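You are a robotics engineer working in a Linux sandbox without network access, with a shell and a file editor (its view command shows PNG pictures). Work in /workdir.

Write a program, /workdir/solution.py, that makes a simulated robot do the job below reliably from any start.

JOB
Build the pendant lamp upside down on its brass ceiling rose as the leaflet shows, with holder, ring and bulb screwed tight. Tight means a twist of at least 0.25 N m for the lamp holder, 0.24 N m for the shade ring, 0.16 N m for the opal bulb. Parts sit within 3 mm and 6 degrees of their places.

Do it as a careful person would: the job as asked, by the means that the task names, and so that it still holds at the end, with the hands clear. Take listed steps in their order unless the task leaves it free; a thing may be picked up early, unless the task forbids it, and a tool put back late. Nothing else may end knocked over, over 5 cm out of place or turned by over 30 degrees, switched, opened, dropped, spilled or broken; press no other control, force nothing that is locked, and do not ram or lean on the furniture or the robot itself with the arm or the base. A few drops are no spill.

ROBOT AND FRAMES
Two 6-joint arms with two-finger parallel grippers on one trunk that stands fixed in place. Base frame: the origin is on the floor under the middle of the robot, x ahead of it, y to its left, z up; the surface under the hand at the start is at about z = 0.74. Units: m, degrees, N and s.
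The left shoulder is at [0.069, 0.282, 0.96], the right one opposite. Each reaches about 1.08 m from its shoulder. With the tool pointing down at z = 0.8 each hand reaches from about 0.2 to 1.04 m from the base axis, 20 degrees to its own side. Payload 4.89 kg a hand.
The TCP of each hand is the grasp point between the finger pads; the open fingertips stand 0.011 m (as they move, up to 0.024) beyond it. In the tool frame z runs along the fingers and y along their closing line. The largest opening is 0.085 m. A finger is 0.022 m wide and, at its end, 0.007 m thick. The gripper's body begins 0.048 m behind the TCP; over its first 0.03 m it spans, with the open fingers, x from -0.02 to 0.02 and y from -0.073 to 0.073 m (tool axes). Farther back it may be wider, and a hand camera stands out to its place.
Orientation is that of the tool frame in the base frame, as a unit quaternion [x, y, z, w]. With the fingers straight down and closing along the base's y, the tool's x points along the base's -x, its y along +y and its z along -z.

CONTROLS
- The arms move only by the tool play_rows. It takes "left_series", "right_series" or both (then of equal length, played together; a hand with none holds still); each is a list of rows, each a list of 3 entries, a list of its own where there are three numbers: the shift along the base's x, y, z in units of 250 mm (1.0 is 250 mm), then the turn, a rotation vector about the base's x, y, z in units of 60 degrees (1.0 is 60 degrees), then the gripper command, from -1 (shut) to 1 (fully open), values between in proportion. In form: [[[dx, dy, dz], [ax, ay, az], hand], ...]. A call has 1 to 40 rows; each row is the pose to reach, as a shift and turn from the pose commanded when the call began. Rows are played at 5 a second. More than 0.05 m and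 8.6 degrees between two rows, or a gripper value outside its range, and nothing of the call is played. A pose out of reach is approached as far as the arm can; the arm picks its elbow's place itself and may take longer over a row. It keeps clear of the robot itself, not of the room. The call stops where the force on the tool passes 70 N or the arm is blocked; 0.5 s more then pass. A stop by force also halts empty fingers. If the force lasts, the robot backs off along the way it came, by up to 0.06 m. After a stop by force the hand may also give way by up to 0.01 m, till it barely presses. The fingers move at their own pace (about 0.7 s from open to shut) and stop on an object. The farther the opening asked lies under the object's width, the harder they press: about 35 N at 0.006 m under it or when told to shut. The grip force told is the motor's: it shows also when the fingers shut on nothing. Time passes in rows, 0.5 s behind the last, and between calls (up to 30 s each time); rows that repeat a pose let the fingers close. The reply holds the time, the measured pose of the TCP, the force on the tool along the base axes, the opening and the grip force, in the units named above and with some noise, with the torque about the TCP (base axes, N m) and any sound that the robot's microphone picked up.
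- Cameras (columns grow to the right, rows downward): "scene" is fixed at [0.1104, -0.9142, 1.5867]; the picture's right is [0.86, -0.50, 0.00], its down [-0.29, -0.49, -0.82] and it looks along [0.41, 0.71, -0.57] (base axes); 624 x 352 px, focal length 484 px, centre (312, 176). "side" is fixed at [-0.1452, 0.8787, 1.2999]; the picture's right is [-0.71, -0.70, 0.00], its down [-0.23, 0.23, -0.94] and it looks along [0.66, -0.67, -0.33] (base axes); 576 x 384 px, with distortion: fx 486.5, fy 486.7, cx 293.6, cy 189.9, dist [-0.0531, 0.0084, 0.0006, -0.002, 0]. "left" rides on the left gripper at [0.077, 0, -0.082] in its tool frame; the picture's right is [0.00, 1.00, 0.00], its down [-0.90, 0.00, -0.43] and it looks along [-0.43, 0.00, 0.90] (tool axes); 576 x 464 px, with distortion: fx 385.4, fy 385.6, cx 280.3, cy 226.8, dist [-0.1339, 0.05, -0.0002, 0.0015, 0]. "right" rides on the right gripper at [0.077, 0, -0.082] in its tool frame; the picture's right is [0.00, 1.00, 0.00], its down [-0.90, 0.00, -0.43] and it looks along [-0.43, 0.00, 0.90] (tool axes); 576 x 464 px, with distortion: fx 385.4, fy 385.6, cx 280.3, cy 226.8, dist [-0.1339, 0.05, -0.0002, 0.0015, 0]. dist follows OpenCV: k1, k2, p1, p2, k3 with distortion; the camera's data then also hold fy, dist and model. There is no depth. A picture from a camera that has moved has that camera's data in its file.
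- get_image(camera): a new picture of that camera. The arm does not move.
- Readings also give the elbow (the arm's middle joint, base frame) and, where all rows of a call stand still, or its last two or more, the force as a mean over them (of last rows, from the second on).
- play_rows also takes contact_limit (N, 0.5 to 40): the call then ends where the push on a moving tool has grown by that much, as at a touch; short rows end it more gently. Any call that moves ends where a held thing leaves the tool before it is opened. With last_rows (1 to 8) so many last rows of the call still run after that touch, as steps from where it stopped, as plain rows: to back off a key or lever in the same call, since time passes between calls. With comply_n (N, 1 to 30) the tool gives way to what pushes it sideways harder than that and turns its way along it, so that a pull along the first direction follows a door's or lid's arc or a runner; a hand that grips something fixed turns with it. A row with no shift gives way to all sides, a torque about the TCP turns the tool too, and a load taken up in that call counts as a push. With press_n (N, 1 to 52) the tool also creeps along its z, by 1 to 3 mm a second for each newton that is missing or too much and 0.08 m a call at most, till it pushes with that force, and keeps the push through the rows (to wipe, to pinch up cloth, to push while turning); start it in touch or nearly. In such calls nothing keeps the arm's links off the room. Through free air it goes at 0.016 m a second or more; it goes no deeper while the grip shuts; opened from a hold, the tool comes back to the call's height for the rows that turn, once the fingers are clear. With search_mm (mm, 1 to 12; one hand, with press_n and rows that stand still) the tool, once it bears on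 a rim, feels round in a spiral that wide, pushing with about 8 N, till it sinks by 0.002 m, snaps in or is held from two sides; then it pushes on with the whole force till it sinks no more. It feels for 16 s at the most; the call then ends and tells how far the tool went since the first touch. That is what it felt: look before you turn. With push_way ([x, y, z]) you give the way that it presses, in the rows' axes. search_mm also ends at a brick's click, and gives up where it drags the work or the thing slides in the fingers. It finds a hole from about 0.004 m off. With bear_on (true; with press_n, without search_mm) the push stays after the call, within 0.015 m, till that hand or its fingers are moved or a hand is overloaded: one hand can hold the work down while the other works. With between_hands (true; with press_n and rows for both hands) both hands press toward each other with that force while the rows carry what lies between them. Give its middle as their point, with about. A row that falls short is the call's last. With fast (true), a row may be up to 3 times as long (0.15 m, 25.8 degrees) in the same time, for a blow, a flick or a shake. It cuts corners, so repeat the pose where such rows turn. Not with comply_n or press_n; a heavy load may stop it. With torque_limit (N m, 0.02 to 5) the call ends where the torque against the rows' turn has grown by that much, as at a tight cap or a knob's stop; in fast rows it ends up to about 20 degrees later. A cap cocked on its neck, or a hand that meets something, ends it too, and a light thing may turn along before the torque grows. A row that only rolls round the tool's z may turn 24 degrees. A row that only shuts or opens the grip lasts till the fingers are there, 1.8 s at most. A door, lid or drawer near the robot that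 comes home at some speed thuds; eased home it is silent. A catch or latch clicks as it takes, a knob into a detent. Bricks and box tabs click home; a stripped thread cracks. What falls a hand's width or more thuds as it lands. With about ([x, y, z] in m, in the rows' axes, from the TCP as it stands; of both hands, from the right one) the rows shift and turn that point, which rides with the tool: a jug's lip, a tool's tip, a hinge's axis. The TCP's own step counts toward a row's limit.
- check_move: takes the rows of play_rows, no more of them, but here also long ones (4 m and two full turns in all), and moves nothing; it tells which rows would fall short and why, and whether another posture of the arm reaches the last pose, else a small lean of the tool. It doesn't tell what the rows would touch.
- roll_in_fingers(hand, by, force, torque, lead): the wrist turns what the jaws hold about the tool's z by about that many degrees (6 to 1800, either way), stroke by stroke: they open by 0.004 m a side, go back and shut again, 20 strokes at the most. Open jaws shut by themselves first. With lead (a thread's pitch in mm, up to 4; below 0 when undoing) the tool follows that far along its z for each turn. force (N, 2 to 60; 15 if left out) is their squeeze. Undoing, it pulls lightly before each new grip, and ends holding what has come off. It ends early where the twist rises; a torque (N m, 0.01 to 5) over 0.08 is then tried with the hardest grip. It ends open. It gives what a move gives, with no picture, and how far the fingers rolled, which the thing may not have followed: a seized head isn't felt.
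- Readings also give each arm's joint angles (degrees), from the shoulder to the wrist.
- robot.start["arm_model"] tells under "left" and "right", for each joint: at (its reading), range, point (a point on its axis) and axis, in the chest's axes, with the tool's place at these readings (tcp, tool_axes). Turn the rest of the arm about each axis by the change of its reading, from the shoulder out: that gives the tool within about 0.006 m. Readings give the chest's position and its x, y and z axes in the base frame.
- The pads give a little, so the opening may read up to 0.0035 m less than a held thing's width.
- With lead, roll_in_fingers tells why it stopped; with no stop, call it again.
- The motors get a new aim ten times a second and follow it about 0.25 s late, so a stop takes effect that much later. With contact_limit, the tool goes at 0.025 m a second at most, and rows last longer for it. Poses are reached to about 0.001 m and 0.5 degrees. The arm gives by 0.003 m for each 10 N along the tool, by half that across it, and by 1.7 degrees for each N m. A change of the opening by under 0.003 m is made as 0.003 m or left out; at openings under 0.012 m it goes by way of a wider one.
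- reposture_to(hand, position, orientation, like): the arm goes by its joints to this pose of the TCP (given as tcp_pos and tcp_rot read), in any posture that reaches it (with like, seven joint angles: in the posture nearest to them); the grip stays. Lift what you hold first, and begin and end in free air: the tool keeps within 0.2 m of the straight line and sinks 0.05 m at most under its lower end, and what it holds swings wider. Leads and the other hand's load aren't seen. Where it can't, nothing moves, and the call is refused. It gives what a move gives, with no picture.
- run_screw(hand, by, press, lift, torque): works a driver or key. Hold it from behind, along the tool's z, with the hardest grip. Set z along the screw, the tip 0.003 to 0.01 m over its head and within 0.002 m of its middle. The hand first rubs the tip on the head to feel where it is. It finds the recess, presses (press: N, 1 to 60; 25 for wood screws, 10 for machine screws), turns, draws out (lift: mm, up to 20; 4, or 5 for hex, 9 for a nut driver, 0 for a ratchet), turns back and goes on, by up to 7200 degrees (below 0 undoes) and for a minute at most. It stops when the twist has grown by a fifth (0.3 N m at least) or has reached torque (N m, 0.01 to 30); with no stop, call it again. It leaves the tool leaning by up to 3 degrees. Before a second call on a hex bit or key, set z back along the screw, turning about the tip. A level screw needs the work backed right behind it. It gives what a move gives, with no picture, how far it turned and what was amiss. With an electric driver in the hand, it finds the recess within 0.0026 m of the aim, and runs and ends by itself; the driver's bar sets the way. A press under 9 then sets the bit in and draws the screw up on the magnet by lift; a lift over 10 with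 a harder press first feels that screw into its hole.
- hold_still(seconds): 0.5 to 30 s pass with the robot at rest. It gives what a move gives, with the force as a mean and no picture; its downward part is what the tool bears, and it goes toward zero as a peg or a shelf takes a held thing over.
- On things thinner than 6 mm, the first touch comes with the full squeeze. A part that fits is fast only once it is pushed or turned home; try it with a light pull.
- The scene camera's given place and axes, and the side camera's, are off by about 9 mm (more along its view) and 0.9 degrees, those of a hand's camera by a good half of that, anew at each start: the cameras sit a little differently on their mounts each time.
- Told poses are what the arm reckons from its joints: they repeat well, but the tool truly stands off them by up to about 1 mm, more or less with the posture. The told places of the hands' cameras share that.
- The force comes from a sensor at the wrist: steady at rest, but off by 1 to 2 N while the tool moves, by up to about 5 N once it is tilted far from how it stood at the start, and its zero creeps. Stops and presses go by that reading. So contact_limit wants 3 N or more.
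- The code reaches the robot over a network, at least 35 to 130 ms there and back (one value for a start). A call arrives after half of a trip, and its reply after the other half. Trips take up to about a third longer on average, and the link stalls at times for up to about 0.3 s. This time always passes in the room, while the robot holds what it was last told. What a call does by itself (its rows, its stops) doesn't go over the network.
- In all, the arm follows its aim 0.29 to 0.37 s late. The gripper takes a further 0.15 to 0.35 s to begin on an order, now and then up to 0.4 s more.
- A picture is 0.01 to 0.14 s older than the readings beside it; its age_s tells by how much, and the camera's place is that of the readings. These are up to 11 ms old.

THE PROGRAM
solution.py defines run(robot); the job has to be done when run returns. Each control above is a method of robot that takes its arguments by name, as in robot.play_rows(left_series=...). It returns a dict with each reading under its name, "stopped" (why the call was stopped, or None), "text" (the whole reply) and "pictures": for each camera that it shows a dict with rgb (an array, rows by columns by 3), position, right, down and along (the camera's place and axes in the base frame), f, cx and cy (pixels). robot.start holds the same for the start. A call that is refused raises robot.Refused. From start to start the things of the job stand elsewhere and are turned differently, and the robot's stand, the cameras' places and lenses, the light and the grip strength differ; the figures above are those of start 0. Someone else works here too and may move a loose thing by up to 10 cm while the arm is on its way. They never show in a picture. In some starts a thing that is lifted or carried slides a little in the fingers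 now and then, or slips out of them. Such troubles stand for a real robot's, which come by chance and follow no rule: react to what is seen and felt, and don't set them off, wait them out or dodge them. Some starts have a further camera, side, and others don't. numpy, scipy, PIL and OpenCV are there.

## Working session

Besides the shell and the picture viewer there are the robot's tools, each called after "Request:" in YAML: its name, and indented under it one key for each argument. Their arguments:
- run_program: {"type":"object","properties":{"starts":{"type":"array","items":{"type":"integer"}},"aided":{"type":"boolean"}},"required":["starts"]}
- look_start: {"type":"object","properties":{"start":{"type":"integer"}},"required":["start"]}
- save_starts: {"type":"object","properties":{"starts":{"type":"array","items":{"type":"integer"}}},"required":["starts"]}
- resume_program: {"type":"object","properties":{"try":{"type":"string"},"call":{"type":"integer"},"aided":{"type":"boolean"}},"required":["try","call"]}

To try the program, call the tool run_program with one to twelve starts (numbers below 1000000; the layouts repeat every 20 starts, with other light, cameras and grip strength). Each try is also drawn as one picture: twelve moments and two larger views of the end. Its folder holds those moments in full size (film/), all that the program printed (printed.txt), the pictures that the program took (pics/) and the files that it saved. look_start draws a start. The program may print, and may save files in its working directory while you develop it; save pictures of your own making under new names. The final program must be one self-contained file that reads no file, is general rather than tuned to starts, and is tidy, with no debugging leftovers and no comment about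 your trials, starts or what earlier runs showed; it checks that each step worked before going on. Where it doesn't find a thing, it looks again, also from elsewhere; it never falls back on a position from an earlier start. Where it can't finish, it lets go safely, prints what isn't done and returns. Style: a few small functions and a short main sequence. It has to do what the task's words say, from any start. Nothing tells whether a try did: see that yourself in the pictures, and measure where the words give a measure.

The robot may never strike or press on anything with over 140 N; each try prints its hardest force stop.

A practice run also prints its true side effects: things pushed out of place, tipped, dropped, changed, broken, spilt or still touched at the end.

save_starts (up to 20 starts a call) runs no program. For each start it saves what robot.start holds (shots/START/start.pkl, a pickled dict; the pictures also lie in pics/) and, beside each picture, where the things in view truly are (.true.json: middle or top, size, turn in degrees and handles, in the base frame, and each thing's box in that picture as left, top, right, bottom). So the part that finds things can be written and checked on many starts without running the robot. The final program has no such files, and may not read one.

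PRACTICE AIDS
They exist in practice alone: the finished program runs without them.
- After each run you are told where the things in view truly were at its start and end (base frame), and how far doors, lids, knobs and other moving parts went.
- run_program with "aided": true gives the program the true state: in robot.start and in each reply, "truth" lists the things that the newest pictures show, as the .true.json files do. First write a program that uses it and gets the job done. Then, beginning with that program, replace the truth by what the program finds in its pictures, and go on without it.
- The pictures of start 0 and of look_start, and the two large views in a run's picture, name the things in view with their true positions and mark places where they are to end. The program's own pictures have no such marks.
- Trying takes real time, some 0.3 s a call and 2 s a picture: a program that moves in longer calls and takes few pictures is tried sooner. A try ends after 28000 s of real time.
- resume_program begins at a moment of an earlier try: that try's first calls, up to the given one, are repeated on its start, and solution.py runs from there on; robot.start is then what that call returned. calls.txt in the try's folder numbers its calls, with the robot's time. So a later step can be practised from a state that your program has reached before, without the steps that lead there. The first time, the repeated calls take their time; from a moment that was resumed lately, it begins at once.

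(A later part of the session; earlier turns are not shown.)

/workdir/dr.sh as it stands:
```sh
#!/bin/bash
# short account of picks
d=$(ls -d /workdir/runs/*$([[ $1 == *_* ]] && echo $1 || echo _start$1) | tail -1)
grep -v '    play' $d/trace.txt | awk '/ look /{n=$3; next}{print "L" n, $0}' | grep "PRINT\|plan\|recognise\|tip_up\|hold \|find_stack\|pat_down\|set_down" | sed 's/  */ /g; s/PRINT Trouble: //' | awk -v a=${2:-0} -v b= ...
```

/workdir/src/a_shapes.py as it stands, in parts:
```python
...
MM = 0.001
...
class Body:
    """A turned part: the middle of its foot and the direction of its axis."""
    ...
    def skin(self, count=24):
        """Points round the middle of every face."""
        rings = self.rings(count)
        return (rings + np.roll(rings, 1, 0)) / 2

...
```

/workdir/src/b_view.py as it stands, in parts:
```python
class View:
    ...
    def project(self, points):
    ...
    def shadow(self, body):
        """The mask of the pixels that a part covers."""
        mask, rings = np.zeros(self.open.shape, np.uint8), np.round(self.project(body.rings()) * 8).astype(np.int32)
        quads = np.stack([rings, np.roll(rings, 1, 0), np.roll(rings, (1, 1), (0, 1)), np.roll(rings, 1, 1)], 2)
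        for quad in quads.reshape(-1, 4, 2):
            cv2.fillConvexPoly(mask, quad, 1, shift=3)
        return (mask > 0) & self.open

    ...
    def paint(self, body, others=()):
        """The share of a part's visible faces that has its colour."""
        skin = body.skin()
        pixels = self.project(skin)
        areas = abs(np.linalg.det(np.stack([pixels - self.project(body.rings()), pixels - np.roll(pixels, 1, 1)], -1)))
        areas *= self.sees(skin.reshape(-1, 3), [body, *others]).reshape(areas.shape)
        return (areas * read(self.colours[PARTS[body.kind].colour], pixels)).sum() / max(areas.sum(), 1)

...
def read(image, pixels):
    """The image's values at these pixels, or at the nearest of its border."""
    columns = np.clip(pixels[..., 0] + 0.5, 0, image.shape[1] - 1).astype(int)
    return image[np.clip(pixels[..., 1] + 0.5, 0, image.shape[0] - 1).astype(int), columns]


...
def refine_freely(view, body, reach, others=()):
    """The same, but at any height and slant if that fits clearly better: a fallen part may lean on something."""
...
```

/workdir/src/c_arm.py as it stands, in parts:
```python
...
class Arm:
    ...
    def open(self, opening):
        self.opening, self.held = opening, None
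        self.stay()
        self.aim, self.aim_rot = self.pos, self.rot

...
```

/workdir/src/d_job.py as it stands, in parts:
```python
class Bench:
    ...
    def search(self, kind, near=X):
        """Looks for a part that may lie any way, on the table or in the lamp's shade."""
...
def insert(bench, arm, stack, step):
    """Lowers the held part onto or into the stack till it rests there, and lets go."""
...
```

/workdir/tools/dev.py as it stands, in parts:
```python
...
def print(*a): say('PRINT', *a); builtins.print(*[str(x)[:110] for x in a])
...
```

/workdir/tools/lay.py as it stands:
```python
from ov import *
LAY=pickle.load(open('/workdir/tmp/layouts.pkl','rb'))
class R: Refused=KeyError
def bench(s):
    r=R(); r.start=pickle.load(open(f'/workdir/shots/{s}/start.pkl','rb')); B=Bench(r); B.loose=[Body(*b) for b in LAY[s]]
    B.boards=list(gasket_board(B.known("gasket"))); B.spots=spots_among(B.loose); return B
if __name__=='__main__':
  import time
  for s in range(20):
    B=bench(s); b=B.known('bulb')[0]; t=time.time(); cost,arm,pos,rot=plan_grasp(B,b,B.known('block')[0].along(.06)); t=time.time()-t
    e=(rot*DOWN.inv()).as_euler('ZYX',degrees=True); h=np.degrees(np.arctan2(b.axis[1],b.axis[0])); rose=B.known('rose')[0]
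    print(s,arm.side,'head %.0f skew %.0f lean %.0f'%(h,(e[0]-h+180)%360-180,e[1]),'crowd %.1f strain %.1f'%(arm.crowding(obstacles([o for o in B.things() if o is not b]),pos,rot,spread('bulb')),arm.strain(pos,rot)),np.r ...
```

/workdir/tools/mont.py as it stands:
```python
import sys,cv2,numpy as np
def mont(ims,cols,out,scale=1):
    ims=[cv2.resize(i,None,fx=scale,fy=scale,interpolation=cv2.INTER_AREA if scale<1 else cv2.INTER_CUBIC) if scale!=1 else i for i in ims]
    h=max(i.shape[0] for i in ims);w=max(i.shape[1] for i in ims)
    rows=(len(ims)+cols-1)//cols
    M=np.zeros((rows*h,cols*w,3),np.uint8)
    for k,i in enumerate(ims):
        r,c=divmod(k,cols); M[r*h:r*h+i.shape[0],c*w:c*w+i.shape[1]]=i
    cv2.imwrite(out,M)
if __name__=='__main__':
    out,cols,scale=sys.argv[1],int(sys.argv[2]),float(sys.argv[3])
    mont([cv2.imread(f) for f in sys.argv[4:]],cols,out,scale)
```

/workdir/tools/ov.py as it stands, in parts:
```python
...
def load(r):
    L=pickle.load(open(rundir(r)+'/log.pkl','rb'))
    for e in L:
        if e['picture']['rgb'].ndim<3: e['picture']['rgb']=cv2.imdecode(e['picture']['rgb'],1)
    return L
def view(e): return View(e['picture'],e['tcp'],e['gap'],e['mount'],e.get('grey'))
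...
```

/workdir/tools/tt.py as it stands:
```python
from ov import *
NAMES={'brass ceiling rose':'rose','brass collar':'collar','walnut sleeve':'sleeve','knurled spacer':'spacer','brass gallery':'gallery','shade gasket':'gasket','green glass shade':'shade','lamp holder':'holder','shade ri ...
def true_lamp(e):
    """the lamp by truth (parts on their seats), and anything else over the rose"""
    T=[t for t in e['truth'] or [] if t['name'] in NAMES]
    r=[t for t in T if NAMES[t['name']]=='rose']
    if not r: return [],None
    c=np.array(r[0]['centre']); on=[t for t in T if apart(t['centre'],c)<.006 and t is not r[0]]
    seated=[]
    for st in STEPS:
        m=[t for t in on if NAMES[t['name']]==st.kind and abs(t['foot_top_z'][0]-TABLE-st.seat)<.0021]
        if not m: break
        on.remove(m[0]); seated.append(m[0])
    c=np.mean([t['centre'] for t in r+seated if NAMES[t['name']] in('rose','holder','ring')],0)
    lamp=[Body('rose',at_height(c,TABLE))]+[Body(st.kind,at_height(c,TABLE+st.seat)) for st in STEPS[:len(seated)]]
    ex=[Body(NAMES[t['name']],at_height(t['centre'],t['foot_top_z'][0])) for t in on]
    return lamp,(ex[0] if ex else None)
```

View /workdir/tmp/a.png

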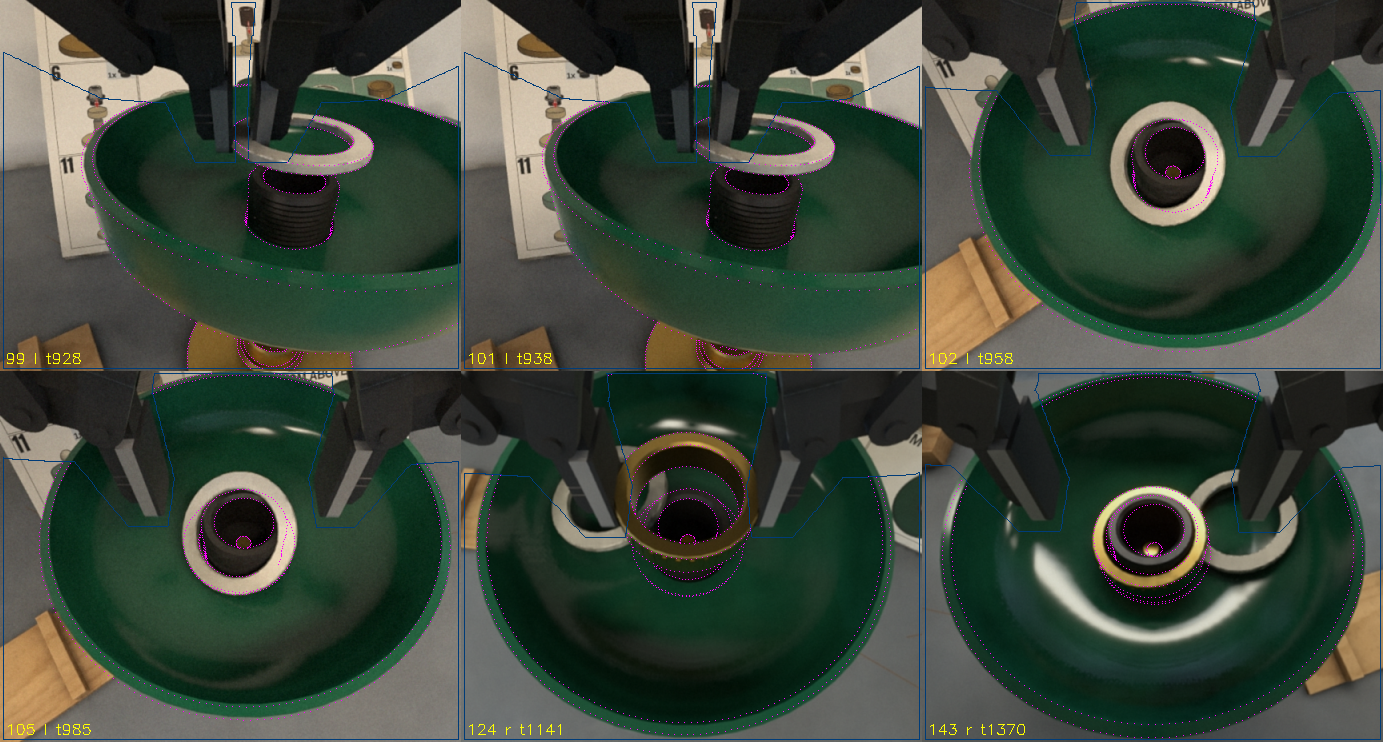

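```bash
cd /workdir && cat > /tmp/q.py <<'E'
import sys; sys.path.insert(0,'tools')
from ov import *
L=load('025_start47')
for i in (96,101,102,105,107,109,117,118,119,120,121):
    T=L[i]['truth']
    print(i,[(t['name'][:8],np.round(t.get('middle',t.get('top')),4).tolist(), t.get('turn')) for t in T if any(k in t['name'] for k in('gasket','holder','shade')) and 'board' not in t['name'] and 'ring' not in t['name']] if T else None)
print(L[102]['truth'][0])
E
python3 /tmp/q.py; python3 tools/ov.py 025_start47 -0.8 3 103 104 107 109 117 119
```

```text
Traceback (most recent call last):
  File "/tmp/q.py", line 6, in <module>
    print(i,[(t['name'][:8],np.round(t.get('middle',t.get('top')),4).tolist(), t.get('turn')) for t in T if any(k in t['name'] for k in('gasket','holder','shade')) and 'board' not in t['name'] and 'ring' not in t['name']] if T else None)
                            ~~~~~~~~^^^^^^^^^^^^^^^^^^^^^^^^^^^^^^^^
TypeError: unsupported operand type(s) for *: 'NoneType' and 'float'
```

View /workdir/tmp/a.png

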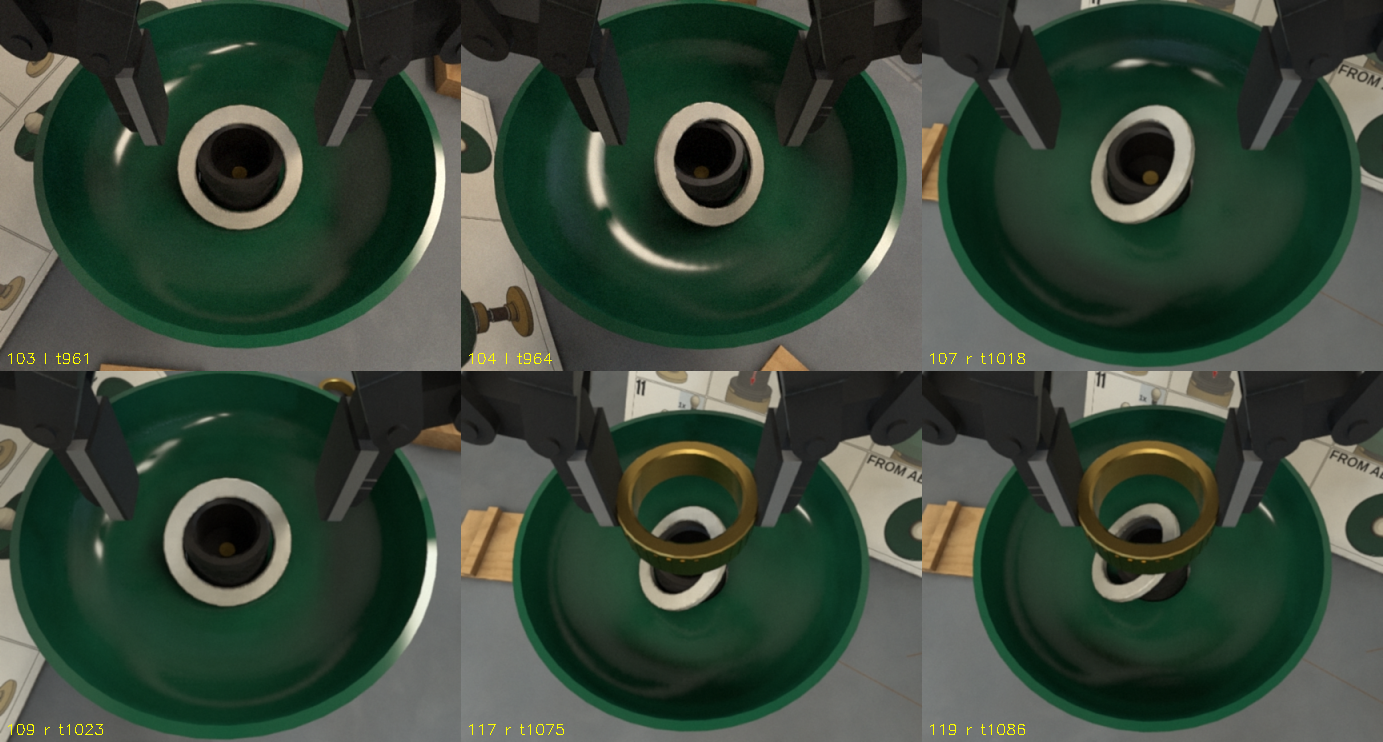

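```bash
cd /workdir && cat > tools/ms.py <<'E'
import glob,re,sys,numpy as np,collections
R=collections.defaultdict(list)
for f in sorted(sum((glob.glob(f'runs/{g}/trace.txt') for g in sys.argv[1:]),[])):
    step=None;n=0;prev=None;shade=False
    for l in open(f):
        m=re.search(r'>> fit_part (\w+)',l)
        if m:
            step=m[1]; shade|=step=='shade'
            if step=='gasket' and shade: step='gasket2'
        m=re.search(r'measure <(\w+) \[ *\S+ +\S+ +(\S+) *\].* s(\S+)> (\S+)',l)
        if m: R[step].append((float(m[3]),float(m[2].strip(']')),float(m[4]),f[5:16]))
        elif 'measure None' in l: R[step].append((0,0,0,f[5:16]))
for k,v in R.items():
    v.sort(); ok=[x for x in v if x[0]]
    print(k,len(v),'none',len(v)-len(ok),'pct',np.percentile([x[0] for x in ok],[0,5,25,50]).round(2),ok[:6])
E
python3 tools/ms.py '02[01]_*' '019_*' '02[45]_*'; grep -c pat_down runs/0{19,20,21,24,25}*/trace.txt | tr '\n' ' '; grep -h "hold <gasket" runs/02[01]*/trace.txt | awk '{print $NF}' | sort -n | uniq -c | tr '\n' ' '
```

```text
collar 66 none 35 pct [0.42 0.48 0.55 0.61] [(0.42, 17.6, 1.0, '021_start30'), (0.45, 21.7, 1.0, '020_start31'), (0.51, 18.7, 1.0, '020_start36'), (0.52, 21.0, 1.0, '021_start42'), (0.52, 21.3, 1.0, '019_start26'), (0.54, 19.5, 1.0, '021_start43')]
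sleeve 40 none 12 pct [0.75 0.78 0.81 0.85] [(0.75, 37.2, 0.91, '019_start26'), (0.78, 37.6, 0.94, '025_start46'), (0.79, 37.8, 0.89, '020_start31'), (0.8, 36.7, 0.94, '021_start46'), (0.8, 37.2, 0.88, '021_start42'), (0.81, 37.2, 0.95, '021_start43')]
spacer 43 none 15 pct [0.74 0.77 0.82 0.84] [(0.74, 71.5, 0.56, '020_start30'), (0.77, 71.3, 0.53, '025_start47'), (0.78, 71.0, 0.57, '021_start32'), (0.78, 71.4, 0.56, '025_start38'), (0.79, 70.8, 0.61, '025_start46'), (0.81, 70.9, 0.56, '020_start32')]
gallery 49 none 21 pct [0.79 0.8  0.84 0.86] [(0.79, 87.3, 0.95, '025_start47'), (0.8, 85.5, 0.96, '021_start32'), (0.81, 85.1, 0.96, '020_start31'), (0.81, 85.4, 0.97, '020_start32'), (0.83, 84.7, 0.97, '019_start26'), (0.84, 85.1, 0.96, '021_start43')]
holder 227 none 21 pct [0.68 0.72 0.77 0.8 ] [(0.68, 88.6, 0.85, '021_start46'), (0.69, 87.8, 0.91, '020_start31'), (0.7, 87.6, 0.89, '019_start26'), (0.7, 88.4, 0.85, '025_start46'), (0.7, 88.7, 0.87, '021_start43'), (0.71, 87.3, 0.85, '021_start46')]
gasket 43 none 15 pct [0.52 0.78 0.81 0.82] [(0.52, 131.8, 0.77, '021_start42'), (0.77, 113.6, 0.82, '020_start37'), (0.79, 114.3, 0.85, '021_start41'), (0.8, 113.6, 0.71, '019_start26'), (0.8, 114.6, 0.86, '021_start42'), (0.8, 114.9, 0.83, '021_start38')]
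shade 33 none 6 pct [0.59 0.96 0.96 0.98] [(0.59, 119.5, 0.98, '021_start41'), (0.96, 116.6, 1.0, '021_start42'), (0.96, 117.5, 1.0, '021_start32'), (0.96, 117.5, 1.0, '021_start38'), (0.96, 117.5, 1.0, '025_start46'), (0.96, 117.8, 1.0, '020_start31')]
gasket2 66 none 42 pct [0.45 0.82 0.88 0.9 ] [(0.45, 123.2, 0.86, '025_start47'), (0.81, 121.5, 0.65, '019_start26'), (0.86, 120.5, 0.78, '020_start35'), (0.86, 121.6, 0.83, '019_start25'), (0.86, 122.7, 0.76, '025_start46'), (0.87, 122.4, 0.72, '021_start42')]
ring 247 none 21 pct [0.47 0.61 0.69 0.74] [(0.47, 126.8, 0.65, '025_start47'), (0.52, 127.3, 0.81, '025_start47'), (0.54, 127.0, 0.85, '025_start47'), (0.55, 136.1, 0.5, '020_start35'), (0.57, 131.4, 0.66, '020_start35'), (0.57, 133.9, 0.6, '020_start35')]
bulb 153 none 0 pct [0.84 0.9  0.92 0.94] [(0.84, 125.8, 0.97, '021_start46'), (0.84, 126.6, 0.97, '021_start43'), (0.86, 128.8, 0.97, '025_start47'), (0.87, 126.0, 0.99, '020_start39'), (0.88, 126.7, 0.94, '025_start46'), (0.89, 126.0, 0.97, '021_start49')]
runs/019_start25/trace.txt:0 runs/019_start26/trace.txt:0 runs/019_start28/trace.txt:0 runs/020_start30/trace.txt:0 runs/020_start31/trace.txt:0 runs/020_start32/trace.txt:0 runs/020_start33/trace.txt:0 runs/020_start34/trace.txt:0 runs/020_start35/trace.txt:0 runs/020_start36/trace.txt:0 runs/020_start37/trace.txt:0 runs/020_start38/trace.txt:0 runs/020_start39/trace.txt:0 runs/021_start30/trace.txt:0 runs/021_start32/trace.txt:0 runs/021_start38/trace.txt:0 runs/021_start40/trace.txt:0 runs/021_start41/trace.txt:0 runs/021_start42/trace.txt:1 runs/021_start43/trace.txt:0 runs/021_start44/trace.txt:0 runs/021_start46/trace.txt:0 runs/021_start47/trace.txt:0 runs/021_start49/trace.txt:0 runs/024_start44/trace.txt:0 runs/025_start38/trace.txt:0 runs/025_start46/trace.txt:0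 runs/025_start47/trace.txt:1 runs/025_start49/trace.txt:0      69 s0.00> 
```

```bash
cd /workdir && grep -v '    play' runs/025_start38/trace.txt | awk '/ look /{n=$3; next}{print "L" n, $0}' | sed -n '/fit_part gasket/,$p' | grep -v "follow\|measure None" | cut -c1-150 | head -40; cat tools/t9.py
```

```text
L80 829 >> fit_part gasket
L80 829 >> pick gasket
L80 829   plan <gasket [929.2  66.7  15. ] s0.88> left cost 14.1 [  0. -12.   0.] [ 0.79 15.96]
L81 840   recognise <gasket [929.   67.1  15. ] s0.95> 0.82
L81 851 >> insert left gasket
L81 852 PRINT Trouble: test drop gasket.
L81 852 >> free_hands
L81 856 >> fit_part gasket
L84 865 >> pick gasket
L84 865   plan <gasket [933.9 158.6  15. ] s0.89> left cost 11.3 [30.  0.  0.] [ 0.79 37.06]
L85 874   recognise <gasket [933.5 159.2  15. ] s0.92> 0.91
L85 885 >> insert left gasket
L86 889   hold <gasket [803.5 -43.7 160. ] ax [0.03 0.05 1.  ] s0.89> 4
L87 892   hold <gasket [803.1 -44.4 160.3] ax [-0. -0.  1.] s0.87> 3
L88 901   measure <gasket [804.1 -43.9 114.5] s0.82> 0.93
L88 901 >> fit_part shade
L88 901 >> pick shade
L88 901   plan <shade [ 875.4 -336.4    0. ] s0.75> right cost 1.5 [-15.   0.   0.] [ 0.69 -6.03]
L89 912   recognise <shade [ 875.6 -336.     0. ] s0.88> 0.99
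L89 923 >> insert right shade
L90 929   hold <shade [801.5 -44.7 159.2] ax [-0.    0.02  1.  ] s0.82> 1
L91 943   measure <shade [803.1 -44.5 118.5] ax [0. 0. 1.] s0.96> 1.0
L91 943 >> fit_part gasket
L91 943 >> pick gasket
L111 1025 PRINT Trouble: the gasket is nowhere to be seen.
L111 1025 >> free_hands
L111 1027 >> fit_part gasket
L111 1027 >> pick gasket
L131 1107   plan <gasket [890.1  41.9   3. ] ax [-0.12 -0.22  0.97] s0.82> left cost 16.6 [-91.  -5.   7.] [  0.79 -76.08]
L132 1118   recognise None None
L152 1197 PRINT Trouble: the gasket is nowhere to be seen.
L152 1197 >> free_hands
L152 1200 >> fit_part gasket
L152 1200 >> pick gasket
L162 1242   plan <gasket [888.   46.5   6.3] ax [-0.12 -0.28  0.95] s0.84> left cost 21.2 [-92. -10.   7.] [  0.78 -77.82]
L163 1253   recognise None None
L183 1336 PRINT Trouble: the gasket is nowhere to be seen.
L183 1336 >> free_hands
L183 1340 >> fit_part gasket
L183 1340 >> pick gasket
# searches replayed offline against truth
import sys; sys.path.insert(0,'/workdir/tools')
from tt import *
from lay import *
import re,time
for r in sorted(sum((glob.glob('/workdir/runs/'+a) for a in sys.argv[1:]),[])):
    name=r.split('/')[-1]; L=load(name); tr=open(r+'/trace.txt').read(); done=set()
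    for m in re.finditer(r'>> pick (\w+)\n(?:.*play.*\n)*\d+ +look (\d+)',tr):
        kind,i=m[1],int(m[2]); T=[t for e in L[i:i+6] for t in e['truth'] if NAMES.get(t['name'])==kind and t['centre'][2]<.8]
        key=(kind,str(T and T[0]['centre']))
        if key in done or not T: continue
        done.add(key); B=bench(int(name.split('start')[1])%20); lamp=max((true_lamp(e)[0] for e in L[i-3:i]),key=len); B.lamp=lamp
        B.loose=[b for b in B.loose if b.kind not in [p.kind for p in lamp]+[kind,'bulb']]+[Body('bulb',B.known('block')[0].along(.004))]
        def sweeps(near):
            for j in (i,i+3):
                if len(L)>j+2 and all(e['tcp'][2]>1.05 for e in L[j:j+3]): yield [view(e) for e in L[j:j+3]]
        B.sweeps=sweeps; t0=time.time()
        try: B.search(kind)
        except Trouble: pass
        print(name,kind,i,end=' ')
        for b in B.known(kind):
            t=min(T,key=lambda t:apart(t['centre'],b.middle)); print(f"tilt {t['tilt']}/{b.tilt:.0f}",((b.middle-t['centre'])*1000).round(1),f"s{b.support:.2f}/{b.score:.2f}",end=' ')
        print('%.0fs'%(time.time()-t0))
```

```bash
cd /workdir && python3 tools/ov.py 025_start38 0.8 3 92 93 99 100 132 163
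```

```text
(no output)
```

View /workdir/tmp/a.png

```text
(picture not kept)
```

```bash
cd /workdir && cat > /tmp/q.py <<'E'
import sys; sys.path.insert(0,'tools')
from ov import *
L=load('025_start38')
g=Body('gasket',[.888,.0465,.7463],[-.12,-.28,.95])
for i in (81,99,100,132,163):
    v=view(L[i]); b=refine_freely(v,g if i!=81 else Body('gasket',[.929,.067,.755]),8*MM)
    sk=b.skin()[2]; px=v.project(sk)
    c=2*np.log(read(v.tones,px)/v.grey)
    print(i,round(b.support,2),b.foot.round(4),b.axis.round(2),'paint',round(v.paint(b),2),'light',np.percentile(c.mean(1),[10,50,90]).round(2),'ruddy',np.median(c[:,0]-c[:,1]).round(2),'yellow',np.median(c[:,1]-c[:,2]).round(2), v.grey**2)
E
python3 /tmp/q.py
```

```text
81 0.95 [0.929  0.0671 0.755 ] [0. 0. 1.] paint 0.82 light [0.08 0.19 0.4 ] ruddy 0.07 yellow 0.1 [126.4355  124.37502 117.88498]
99 0.82 [0.8878 0.0457 0.7463] [-0.11 -0.28  0.95] paint 0.32 light [-0.01  0.11  0.17] ruddy 0.04 yellow 0.07 [126.4355  124.37502 117.88498]
100 0.87 [0.8882 0.0467 0.7463] [-0.13 -0.28  0.95] paint 0.26 light [-0.25  0.02  0.12] ruddy 0.04 yellow 0.07 [126.4355  124.37502 117.88498]
132 0.73 [0.8867 0.046  0.7463] [-0.1  -0.29  0.95] paint 0.0 light [-0.17  0.08  0.21] ruddy 0.05 yellow 0.09 [126.4355  124.37502 117.88498]
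163 0.72 [0.8869 0.0456 0.7463] [-0.11 -0.28  0.95] paint 0.15 light [-0.14  0.12  0.26] ruddy 0.05 yellow 0.09 [126.4355  124.37502 117.88498]
```

```bash
cd /workdir && cat > /tmp/q.py <<'E'
import sys; sys.path.insert(0,'tools')
from ov import *
L=load('025_start38'); ims=[]
for i in (0,2,81,100,132,163):
    v=view(L[i]); c=2*np.log(v.tones/v.grey); light=c.mean(2)
    red,green,blue=np.moveaxis(c,2,0); ruddy,yellow=red-green,green-blue
    plain=~(ruddy<-.14)&~((ruddy+yellow>.28)|(yellow>.2))&v.open
    w=(plain&(light>-1.2)).astype(np.float32)
    around=cv2.blur(np.minimum(light,0)*w,(81,81))/(cv2.blur(w,(81,81))+1e-3)
    im=np.dstack([np.clip(128+light*150,0,255).astype(np.uint8)]*3)
    im[plain&(light>.28+around)]=(0,200,0); im[plain&(light>.28)]=(0,0,255)
    ims.append(cv2.resize(im[::-1,::-1],None,fx=.8,fy=.8))
    if i>=100:
        g=Body('gasket',[.8875,.046,.7463],[-.11,-.28,.95]); s=v.shadow(g); ring=(cv2.dilate(s.view(np.uint8),np.ones((21,21)))>0)&~(cv2.dilate(s.view(np.uint8),np.ones((7,7)))>0)&plain
        print(i,np.percentile(light[s],[10,30,50,90]).round(2),np.percentile(light[ring],[10,50,90]).round(2),np.percentile(light[plain],[10,50,90,97]).round(2))
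mont(ims,3,'/workdir/tmp/a.png')
E
python3 /tmp/q.py
```

```text
100 [-0.29  0.05  0.16  0.28] [-0.64 -0.48 -0.35] [-0.36 -0.14 -0.09 -0.05]
132 [-0.51  0.01  0.11  0.26] [-0.89 -0.55 -0.45] [-0.75 -0.33  0.04  0.24]
163 [-0.46  0.04  0.13  0.3 ] [-0.84 -0.51 -0.4 ] [-0.68 -0.24  0.14  0.33]
```

View /workdir/tmp/a.png

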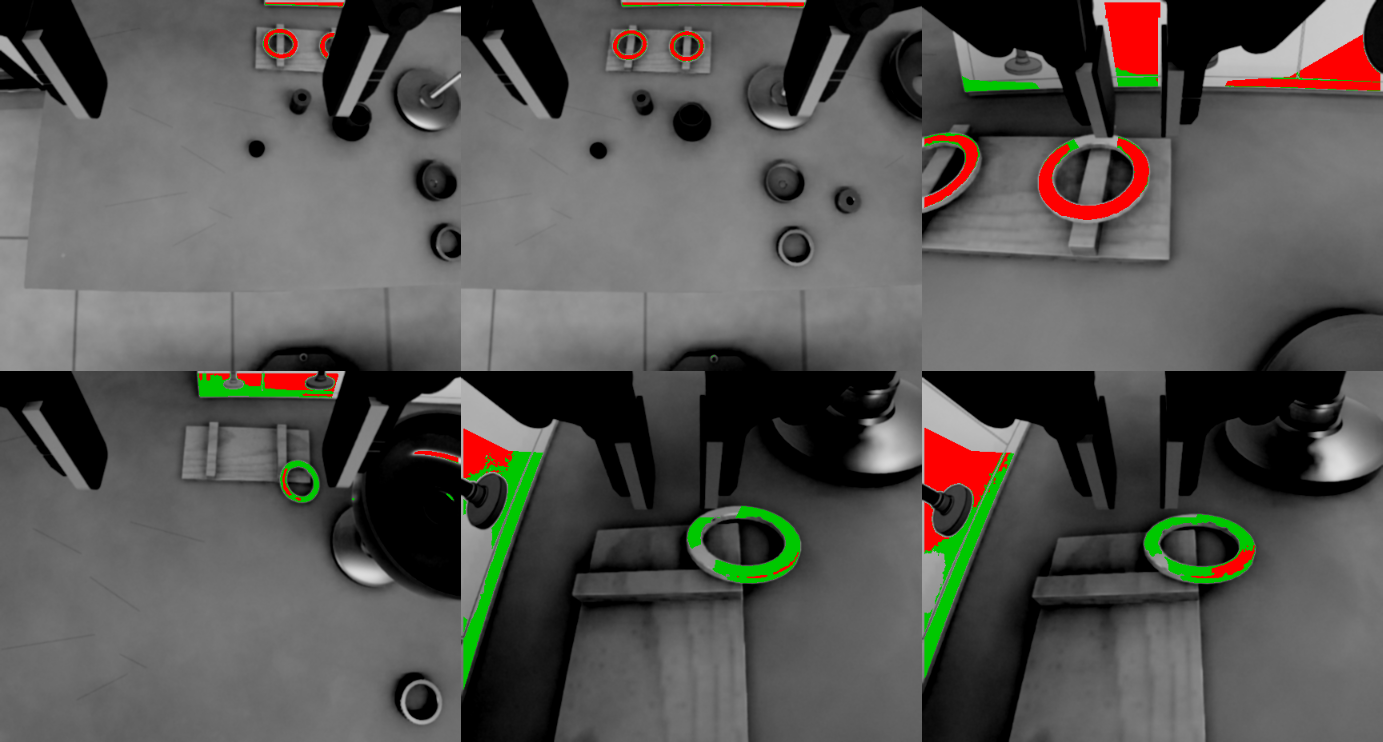

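```bash
cd /workdir && cp -r src old/src5 && cat tools/t10.py tools/t8.py tools/ed.py && (time python3 tools/t10.py > /tmp/t10_before.txt) 2>&1 | grep real; tail -25 /tmp/t10_before.txt | cut -c1-200
```

```text
# first-survey detection margins over all aided logs
import sys; sys.path.insert(0,'/workdir/tools')
from tt import *
import collections,multiprocessing as mp
cv2.setNumThreads(1)
def one(r):
    L=load(r)[:12]; out=[]; false=[]
    A=load(r); M={s:[x['mount'] for x in A if x['side']==s][-1] for s in('left','right')}
    for e in L: e['mount']=M[e['side']]
    V=[view(e) for e in L if e['mount'].any()]; T={(t['name'],round(t['centre'][0],2),round(t['centre'][1],2)):t for e in L for t in e['truth'] or [] if t['name'] in NAMES}
    if not T: return [],[]
    S=[s for v in V for k in PARTS for s in sightings(v,resting(k)[0])]
    for t in T.values():
        k=NAMES[t['name']]; m=[s for s in S if s.kind==k and apart(s.middle,t['centre'])<.02]; b=max(m,key=lambda s:s.score,default=None)
        out.append((k,b.score if b else 0,r[4:],apart(b.middle,t['centre'])*1000 if b else 0))
    for s in S:
        near=[t for t in T.values() if apart(s.middle,t['centre'])<.025]
        if not any(NAMES[t['name']]==s.kind for t in near): false.append((s.kind,s.score,r[4:],NAMES[near[0]['name']] if near else s.middle.round(2)))
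    return out,false
if __name__=='__main__':
    R={r.split('start')[1]:r.split('/')[-1] for r in sorted(glob.glob('/workdir/runs/01[89]_*')+glob.glob('/workdir/runs/0[2-9]*'))}
    res=mp.Pool(2).map(one,list(R.values()))
    for k in PARTS:
        o=sorted([x for a,_ in res for x in a if x[0]==k],key=lambda x:x[1]); f=sorted([x for _,a in res for x in a if x[0]==k],key=lambda x:-x[1])
        print(k,'low',[f'{x[1]:.2f}@{x[2][5:]}' for x in o[:3]],'med %.2f'%o[len(o)//2][1],'err %.0f'%max(x[3] for x in o),'false',[f'{x[1]:.2f}@{x[2][5:]} {x[3]}' for x in f[:2]])
# close looks: level / free / flipped supports against truth
import sys; sys.path.insert(0,'/workdir/tools')
from tt import *
import re,collections
S=collections.defaultdict(list)
for r in sorted(sum((glob.glob('/workdir/runs/'+a) for a in sys.argv[1:]),[])):
    L=load(r.split('/')[-1]); tr=open(r+'/trace.txt').read()
    for i in map(int,re.findall(r'look (\d+)\n\d+ +recognise',tr)):
        e=L[i]; b=Body(*e['bodies'][0][:3]); T=[t for t in e['truth'] if NAMES.get(t['name'])==b.kind and apart(t['centre'],b.middle)<.006]
        if not T or b.kind in('rose','block'): continue
        v=view(e); lv=refine(v,b,2*MM); fr=lv
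        for _ in range(3): fr=fit(v,fr,freedoms(np.eye(3)*5*MM,np.eye(3)*3))
        fl=refine(v,b.flipped(),4*MM).support if b.kind in('gallery','holder') else 0
        S[b.kind,round(T[0]['tilt']/45)*45].append((lv.support,fr.support-lv.support,(fr.middle[2]-T[0]['centre'][2])*1000,abs(fr.tilt-T[0]['tilt']),fl))
for k,v in sorted(S.items()): print(k,len(v),*[f"{n} {np.percentile(c,[0,50,100]).round(2)}" for n,c in zip('level gain dz dtilt flip'.split(),np.array(v,float).T)])
import re
class F:
    def __init__(s,k): import glob; s.p=glob.glob(f'/workdir/src/{k}_*.py')[0] if len(k)==1 else '/workdir/'+k; s.s=open(s.p).read()
    def swap(s,name,new):
        m=re.search(r'^def '+name+r'\(.*?(?=^def |^class |\Z)',s.s,re.S|re.M); assert m,name
        s.s=s.s[:m.start()]+(new.strip('\n')+'\n\n\n' if new else '')+s.s[m.end():]; return s.save()
    def method(s,name,new):
        m=re.search(r'^    def '+name+r'\(.*?(?=\n\n    def |\n\n\n)',s.s,re.S|re.M); assert m,name
        s.s=s.s[:m.start()]+new.strip('\n')+s.s[m.end():]; return s.save()
    def rep(s,a,b):
        assert a in s.s,a
        s.s=s.s.replace(a,b); return s.save()
    def save(s):
        open(s.p,'w').write(s.s.rstrip('\n')+('\n' if '/d_' in s.p or 'tools' in s.p else '\n\n\n')); return s
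real	1m35.669s
rose low ['0.84@26', '0.85@49', '0.88@43'] med 0.92 err 12 false ['0.21@35 gallery', '0.19@32 gallery']
collar low ['0.82@26', '0.87@39', '0.88@43'] med 0.92 err 2 false ['0.46@32 gallery', '0.46@40 gallery']
sleeve low ['0.84@25', '0.84@26', '0.84@31'] med 0.91 err 3 false ['0.17@30 [ 0.6  -0.13  0.76]', '0.13@43 [ 0.69 -0.12  0.76]']
spacer low ['0.79@26', '0.82@31', '0.83@29'] med 0.90 err 1 false ['0.44@37 block', '0.43@36 [0.49 0.27 0.75]']
gallery low ['0.74@33', '0.75@26', '0.75@24'] med 0.82 err 2 false ['0.35@34 ring', '0.35@27 ring']
holder low ['0.42@32', '0.60@35', '0.70@30'] med 0.79 err 1 false ['0.21@40 [ 0.55 -0.24  0.77]', '0.21@46 [0.89 0.76 0.77]']
gasket low ['0.69@43', '0.71@38', '0.75@33'] med 0.84 err 2 false ['0.32@37 bulb', '0.31@34 bulb']
shade low ['0.63@42', '0.69@38', '0.70@31'] med 0.80 err 2 false ['0.10@42 [ 0.83 -0.32  0.76]', '0.09@32 [ 0.87 -0.34  0.76]']
ring low ['0.84@47', '0.84@40', '0.85@27'] med 0.90 err 2 false ['0.43@32 gallery', '0.41@31 gallery']
bulb low ['0.68@36', '0.81@42', '0.83@47'] med 0.87 err 2 false ['0.42@26 gasket', '0.40@30 gasket']
block low ['0.75@27', '0.82@26', '0.86@47'] med 0.95 err 2 false ['0.44@44 gasket', '0.40@29 gasket']
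```

```bash
cd /workdir && for s in 38 46 47 49; do echo == $s; ./dr.sh 025_start$s | grep -v "hold " | awk '$2<830' | grep -A3 "test drop\|tip_up" | grep -v "^--" | cut -c1-110 | head -48; done
```

```text
== 38
L20 152 test drop collar.
L26 180 plan <collar [ 743.8 -132.8 0. ] s0.92> right cost 1.4 [-15. 0. 0.] [ 0.63 -27.47]
L27 192 recognise <collar [ 745.3 -133.1 0. ] s0.89> 1.0
L29 222 plan <sleeve [830. 133.6 0. ] s0.98> left cost 1.7 [15. 0. 0.] [ 0.71 26.07]
L30 247 test drop sleeve.
L36 273 plan <sleeve [855.5 228.5 14. ] ax [-1. -0.03 0. ] s0.88> right cost 2.6 [ 2. -40. 0.] [ 0.8 -29.05]
L37 285 recognise <sleeve [855.1 228.4 14. ] ax [-1. -0.03 0. ] s0.76> 0.94
L37 296 >> tip_up right
L37 303 >> set_down right
L37 307 plan <sleeve [ 645.6 -217.8 0.9] ax [ 0. -0.01 1. ] s0.00> right cost 1.3 [-15. 0. 0.] [ 0.51 -21.53]
L38 313 recognise <sleeve [ 645. -217.3 0.9] ax [ 0. -0.01 1. ] s0.98> 0.92
L41 362 test drop spacer.
L47 386 plan <spacer [766.7 146.6 0.2] ax [ 0.11 -0.17 0.98] s0.98> left cost 1.6 [-45. 11. 2.] [ 0.7 -30.59]
L48 394 recognise <spacer [768.2 144.2 0.1] ax [-0.02 0.02 1. ] s0.90> 1.0
L48 394 plan <spacer [768.2 144.2 0.1] ax [-0.02 0.02 1. ] s0.90> left cost 1.5 [-30. -1. -1.] [ 0.64 -19.2 ]
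L52 444 test drop gallery.
L58 472 plan <gallery [741.5 22. 0. ] s0.82> left cost 5.5 [-15. -12. 0.] [0.63 5.86]
L59 479 recognise <gallery [741.8 22. 0. ] s0.90> 0.99
L61 506 plan <holder [792.8 58.7 0. ] s0.88> right cost 1.6 [45. 0. 0.] [ 0.77 20.57]
L62 529 test drop holder.
L68 554 plan <holder [748.1 158.6 34. ] ax [-0.36 -0.89 -0.28] s0.92> left cost 7.7 [-112. 40. 0.] [ 0.65 -84.
L69 566 recognise <holder [747.8 158.6 34. ] ax [-0.37 -0.89 -0.28] s0.72> 0.98
L69 581 >> tip_up left
L69 588 >> set_down left
L69 592 plan <holder [641. 166.5 5.1] ax [ 0.2 -0.2 0.96] s0.00> right cost 1.5 [31. 4. 16.] [0.72 0.35]
L70 604 recognise <holder [644.1 165.8 0. ] s0.83> 0.85
== 46
L18 134 test drop collar.
L27 173 plan <collar [717.4 315.1 0. ] s0.91> left cost 1.1 [15. 0. 0.] [ 0.55 12.55]
L28 182 recognise <collar [717.3 315. 0. ] s0.84> 0.82
L30 212 plan <sleeve [895.9 423. 0. ] s0.98> left cost 1.3 [15. 0. 0.] [0.73 5.64]
L31 230 test drop sleeve.
L40 275 plan <sleeve [822.6 379.4 14. ] ax [0.97 0.24 0. ] s0.95> left cost 3.3 [ 14. -30. 0.] [0.56 6.94]
L41 282 recognise <sleeve [820.8 377.8 14. ] ax [0.97 0.24 0. ] s0.75> 0.96
L41 295 >> tip_up left
L41 301 >> set_down left
L41 305 plan <sleeve [693.4 400. 7.5] ax [-0.08 -0.15 0.98] s0.00> left cost 1.1 [-0. -5. 9.] [ 0.5 -7.06]
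L42 311 recognise <sleeve [697.2 405.3 -0.4] ax [-0.01 -0. 1. ] s0.91> 0.94
L46 361 test drop spacer.
L52 388 plan <spacer [653.3 278.4 0. ] s1.00> left cost 1.1 [-30. 0. 0.] [ 0.5 -29.16]
L53 398 recognise <spacer [653.7 278.1 0. ] s0.77> 1.0
L55 423 plan <gallery [770.3 247.6 0. ] s0.80> left cost 1.2 [15. 0. 0.] [ 0.62 18.17]
L56 441 test drop gallery.
L62 467 plan <gallery [714.9 204.1 0. ] s0.79> left cost 1.4 [-15. 0. 0.] [ 0.58 -7.87]
L63 479 recognise <gallery [715.2 204.2 0. ] s0.91> 0.97
L63 493 the left arm stopped in row 4 (left hand): the held thing left the tool; the commanded pose is now the
L73 576 test drop holder.
L82 615 plan <holder [842.5 149.4 3.1] ax [-0.17 -0.16 0.97] s0.87> left cost 1.6 [ 60. -13. -4.] [ 0.69 73.16
L83 622 recognise <holder [841.4 149.7 3.1] ax [-0.15 -0.18 0.97] s0.82> 0.89
L92 825 plan <gasket [881.9 189.4 15. ] s0.91> left cost 5.5 [0. 0. 0.] [0.75 8.29]
== 47
L18 121 test drop collar.
L24 144 plan <collar [757. 257. 2.2] ax [-0.07 0.18 0.98] s0.95> left cost 2.2 [-45. -10. -4.] [ 0.58 -46.2 ]
L25 151 recognise None None
L28 162 plan <collar [761.4 312. 0. ] s0.92> left cost 1.4 [-30. 0. 0.] [ 0.6 -32.05]
L32 220 test drop sleeve.
L38 248 plan <sleeve [ 629.8 -131.9 14. ] ax [ 0.94 -0.34 0. ] s0.75> right cost 1.1 [-20. -40. 0.] [ 0.45 -36
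L39 258 recognise <sleeve [ 630.5 -132.1 14. ] ax [ 0.94 -0.34 0. ] s0.86> 0.97
L39 270 >> tip_up right
L39 276 >> set_down right
L39 281 plan <sleeve [590.6 -97.2 1.4] ax [0. 0. 1.] s0.00> right cost 1.3 [45. 0. -0.] [ 0.51 26.02]
L40 288 recognise <sleeve [589.6 -97.7 1.4] ax [0. 0. 1.] s0.95> 0.92
L43 341 test drop spacer.
L49 365 plan <spacer [684.7 150.9 0. ] s0.98> left cost 1.4 [-30. 0. 0.] [ 0.57 -17.98]
L50 372 recognise <spacer [685.5 151.6 0. ] s0.83> 1.0
L52 399 plan <gallery [592.1 47.1 0. ] s0.84> left cost 1.3 [-30. 0. 0.] [ 0.54 -6.8 ]
L53 418 test drop gallery.
L59 441 plan <gallery [645.8 44.8 20. ] ax [ 0. 0. -1.] s0.88> right cost 1.9 [ 30. -40. 0.] [0.5 1.79]
L60 453 recognise <gallery [648. 44.7 0. ] s0.78> 0.96
L60 453 plan <gallery [648. 44.7 0. ] s0.78> right cost 1.4 [30. -0. -0.] [0.64 1.9 ]
L64 510 test drop holder.
L70 533 plan <holder [688.1 267.3 34. ] ax [-0.7 -0.65 -0.28] s0.87> right cost 2.3 [ 43. -40. 0.] [0.64 3.54]
L71 547 recognise <holder [689.7 267.5 34. ] ax [-0.7 -0.66 -0.28] s0.79> 0.98
L71 561 >> tip_up right
L71 568 >> set_down right
L71 572 plan <holder [589.4 -98. 5.1] ax [-0.19 -0.2 0.96] s0.00> right cost 1.2 [ 14. -14. 8.] [ 0.43 -0.92]
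L72 578 recognise <holder [590.5 -97.4 0.4] ax [-0.01 0. 1. ] s0.72> 0.97
L83 804 test drop gasket.
L86 817 plan <gasket [780.5 215.9 15. ] s0.96> left cost 9.7 [-15. 0. 0.] [ 0.64 -7.61]
L87 824 recognise <gasket [781.6 215.8 15. ] s0.90> 0.92
== 49
L20 175 test drop collar.
L37 242 plan <collar [956.9 57.6 18.2] ax [ 0.48 -0.03 0.88] s0.67> left cost 116.3 [-27. 0. -12.] [ 0.87 -16.
L37 242 the collar is out of reach.
L60 339 plan <collar [954. 57.3 19.7] ax [0.48 0. 0.88] s0.64> left cost 115.8 [-27. -1. -14.] [ 0.87 -16.83]
```

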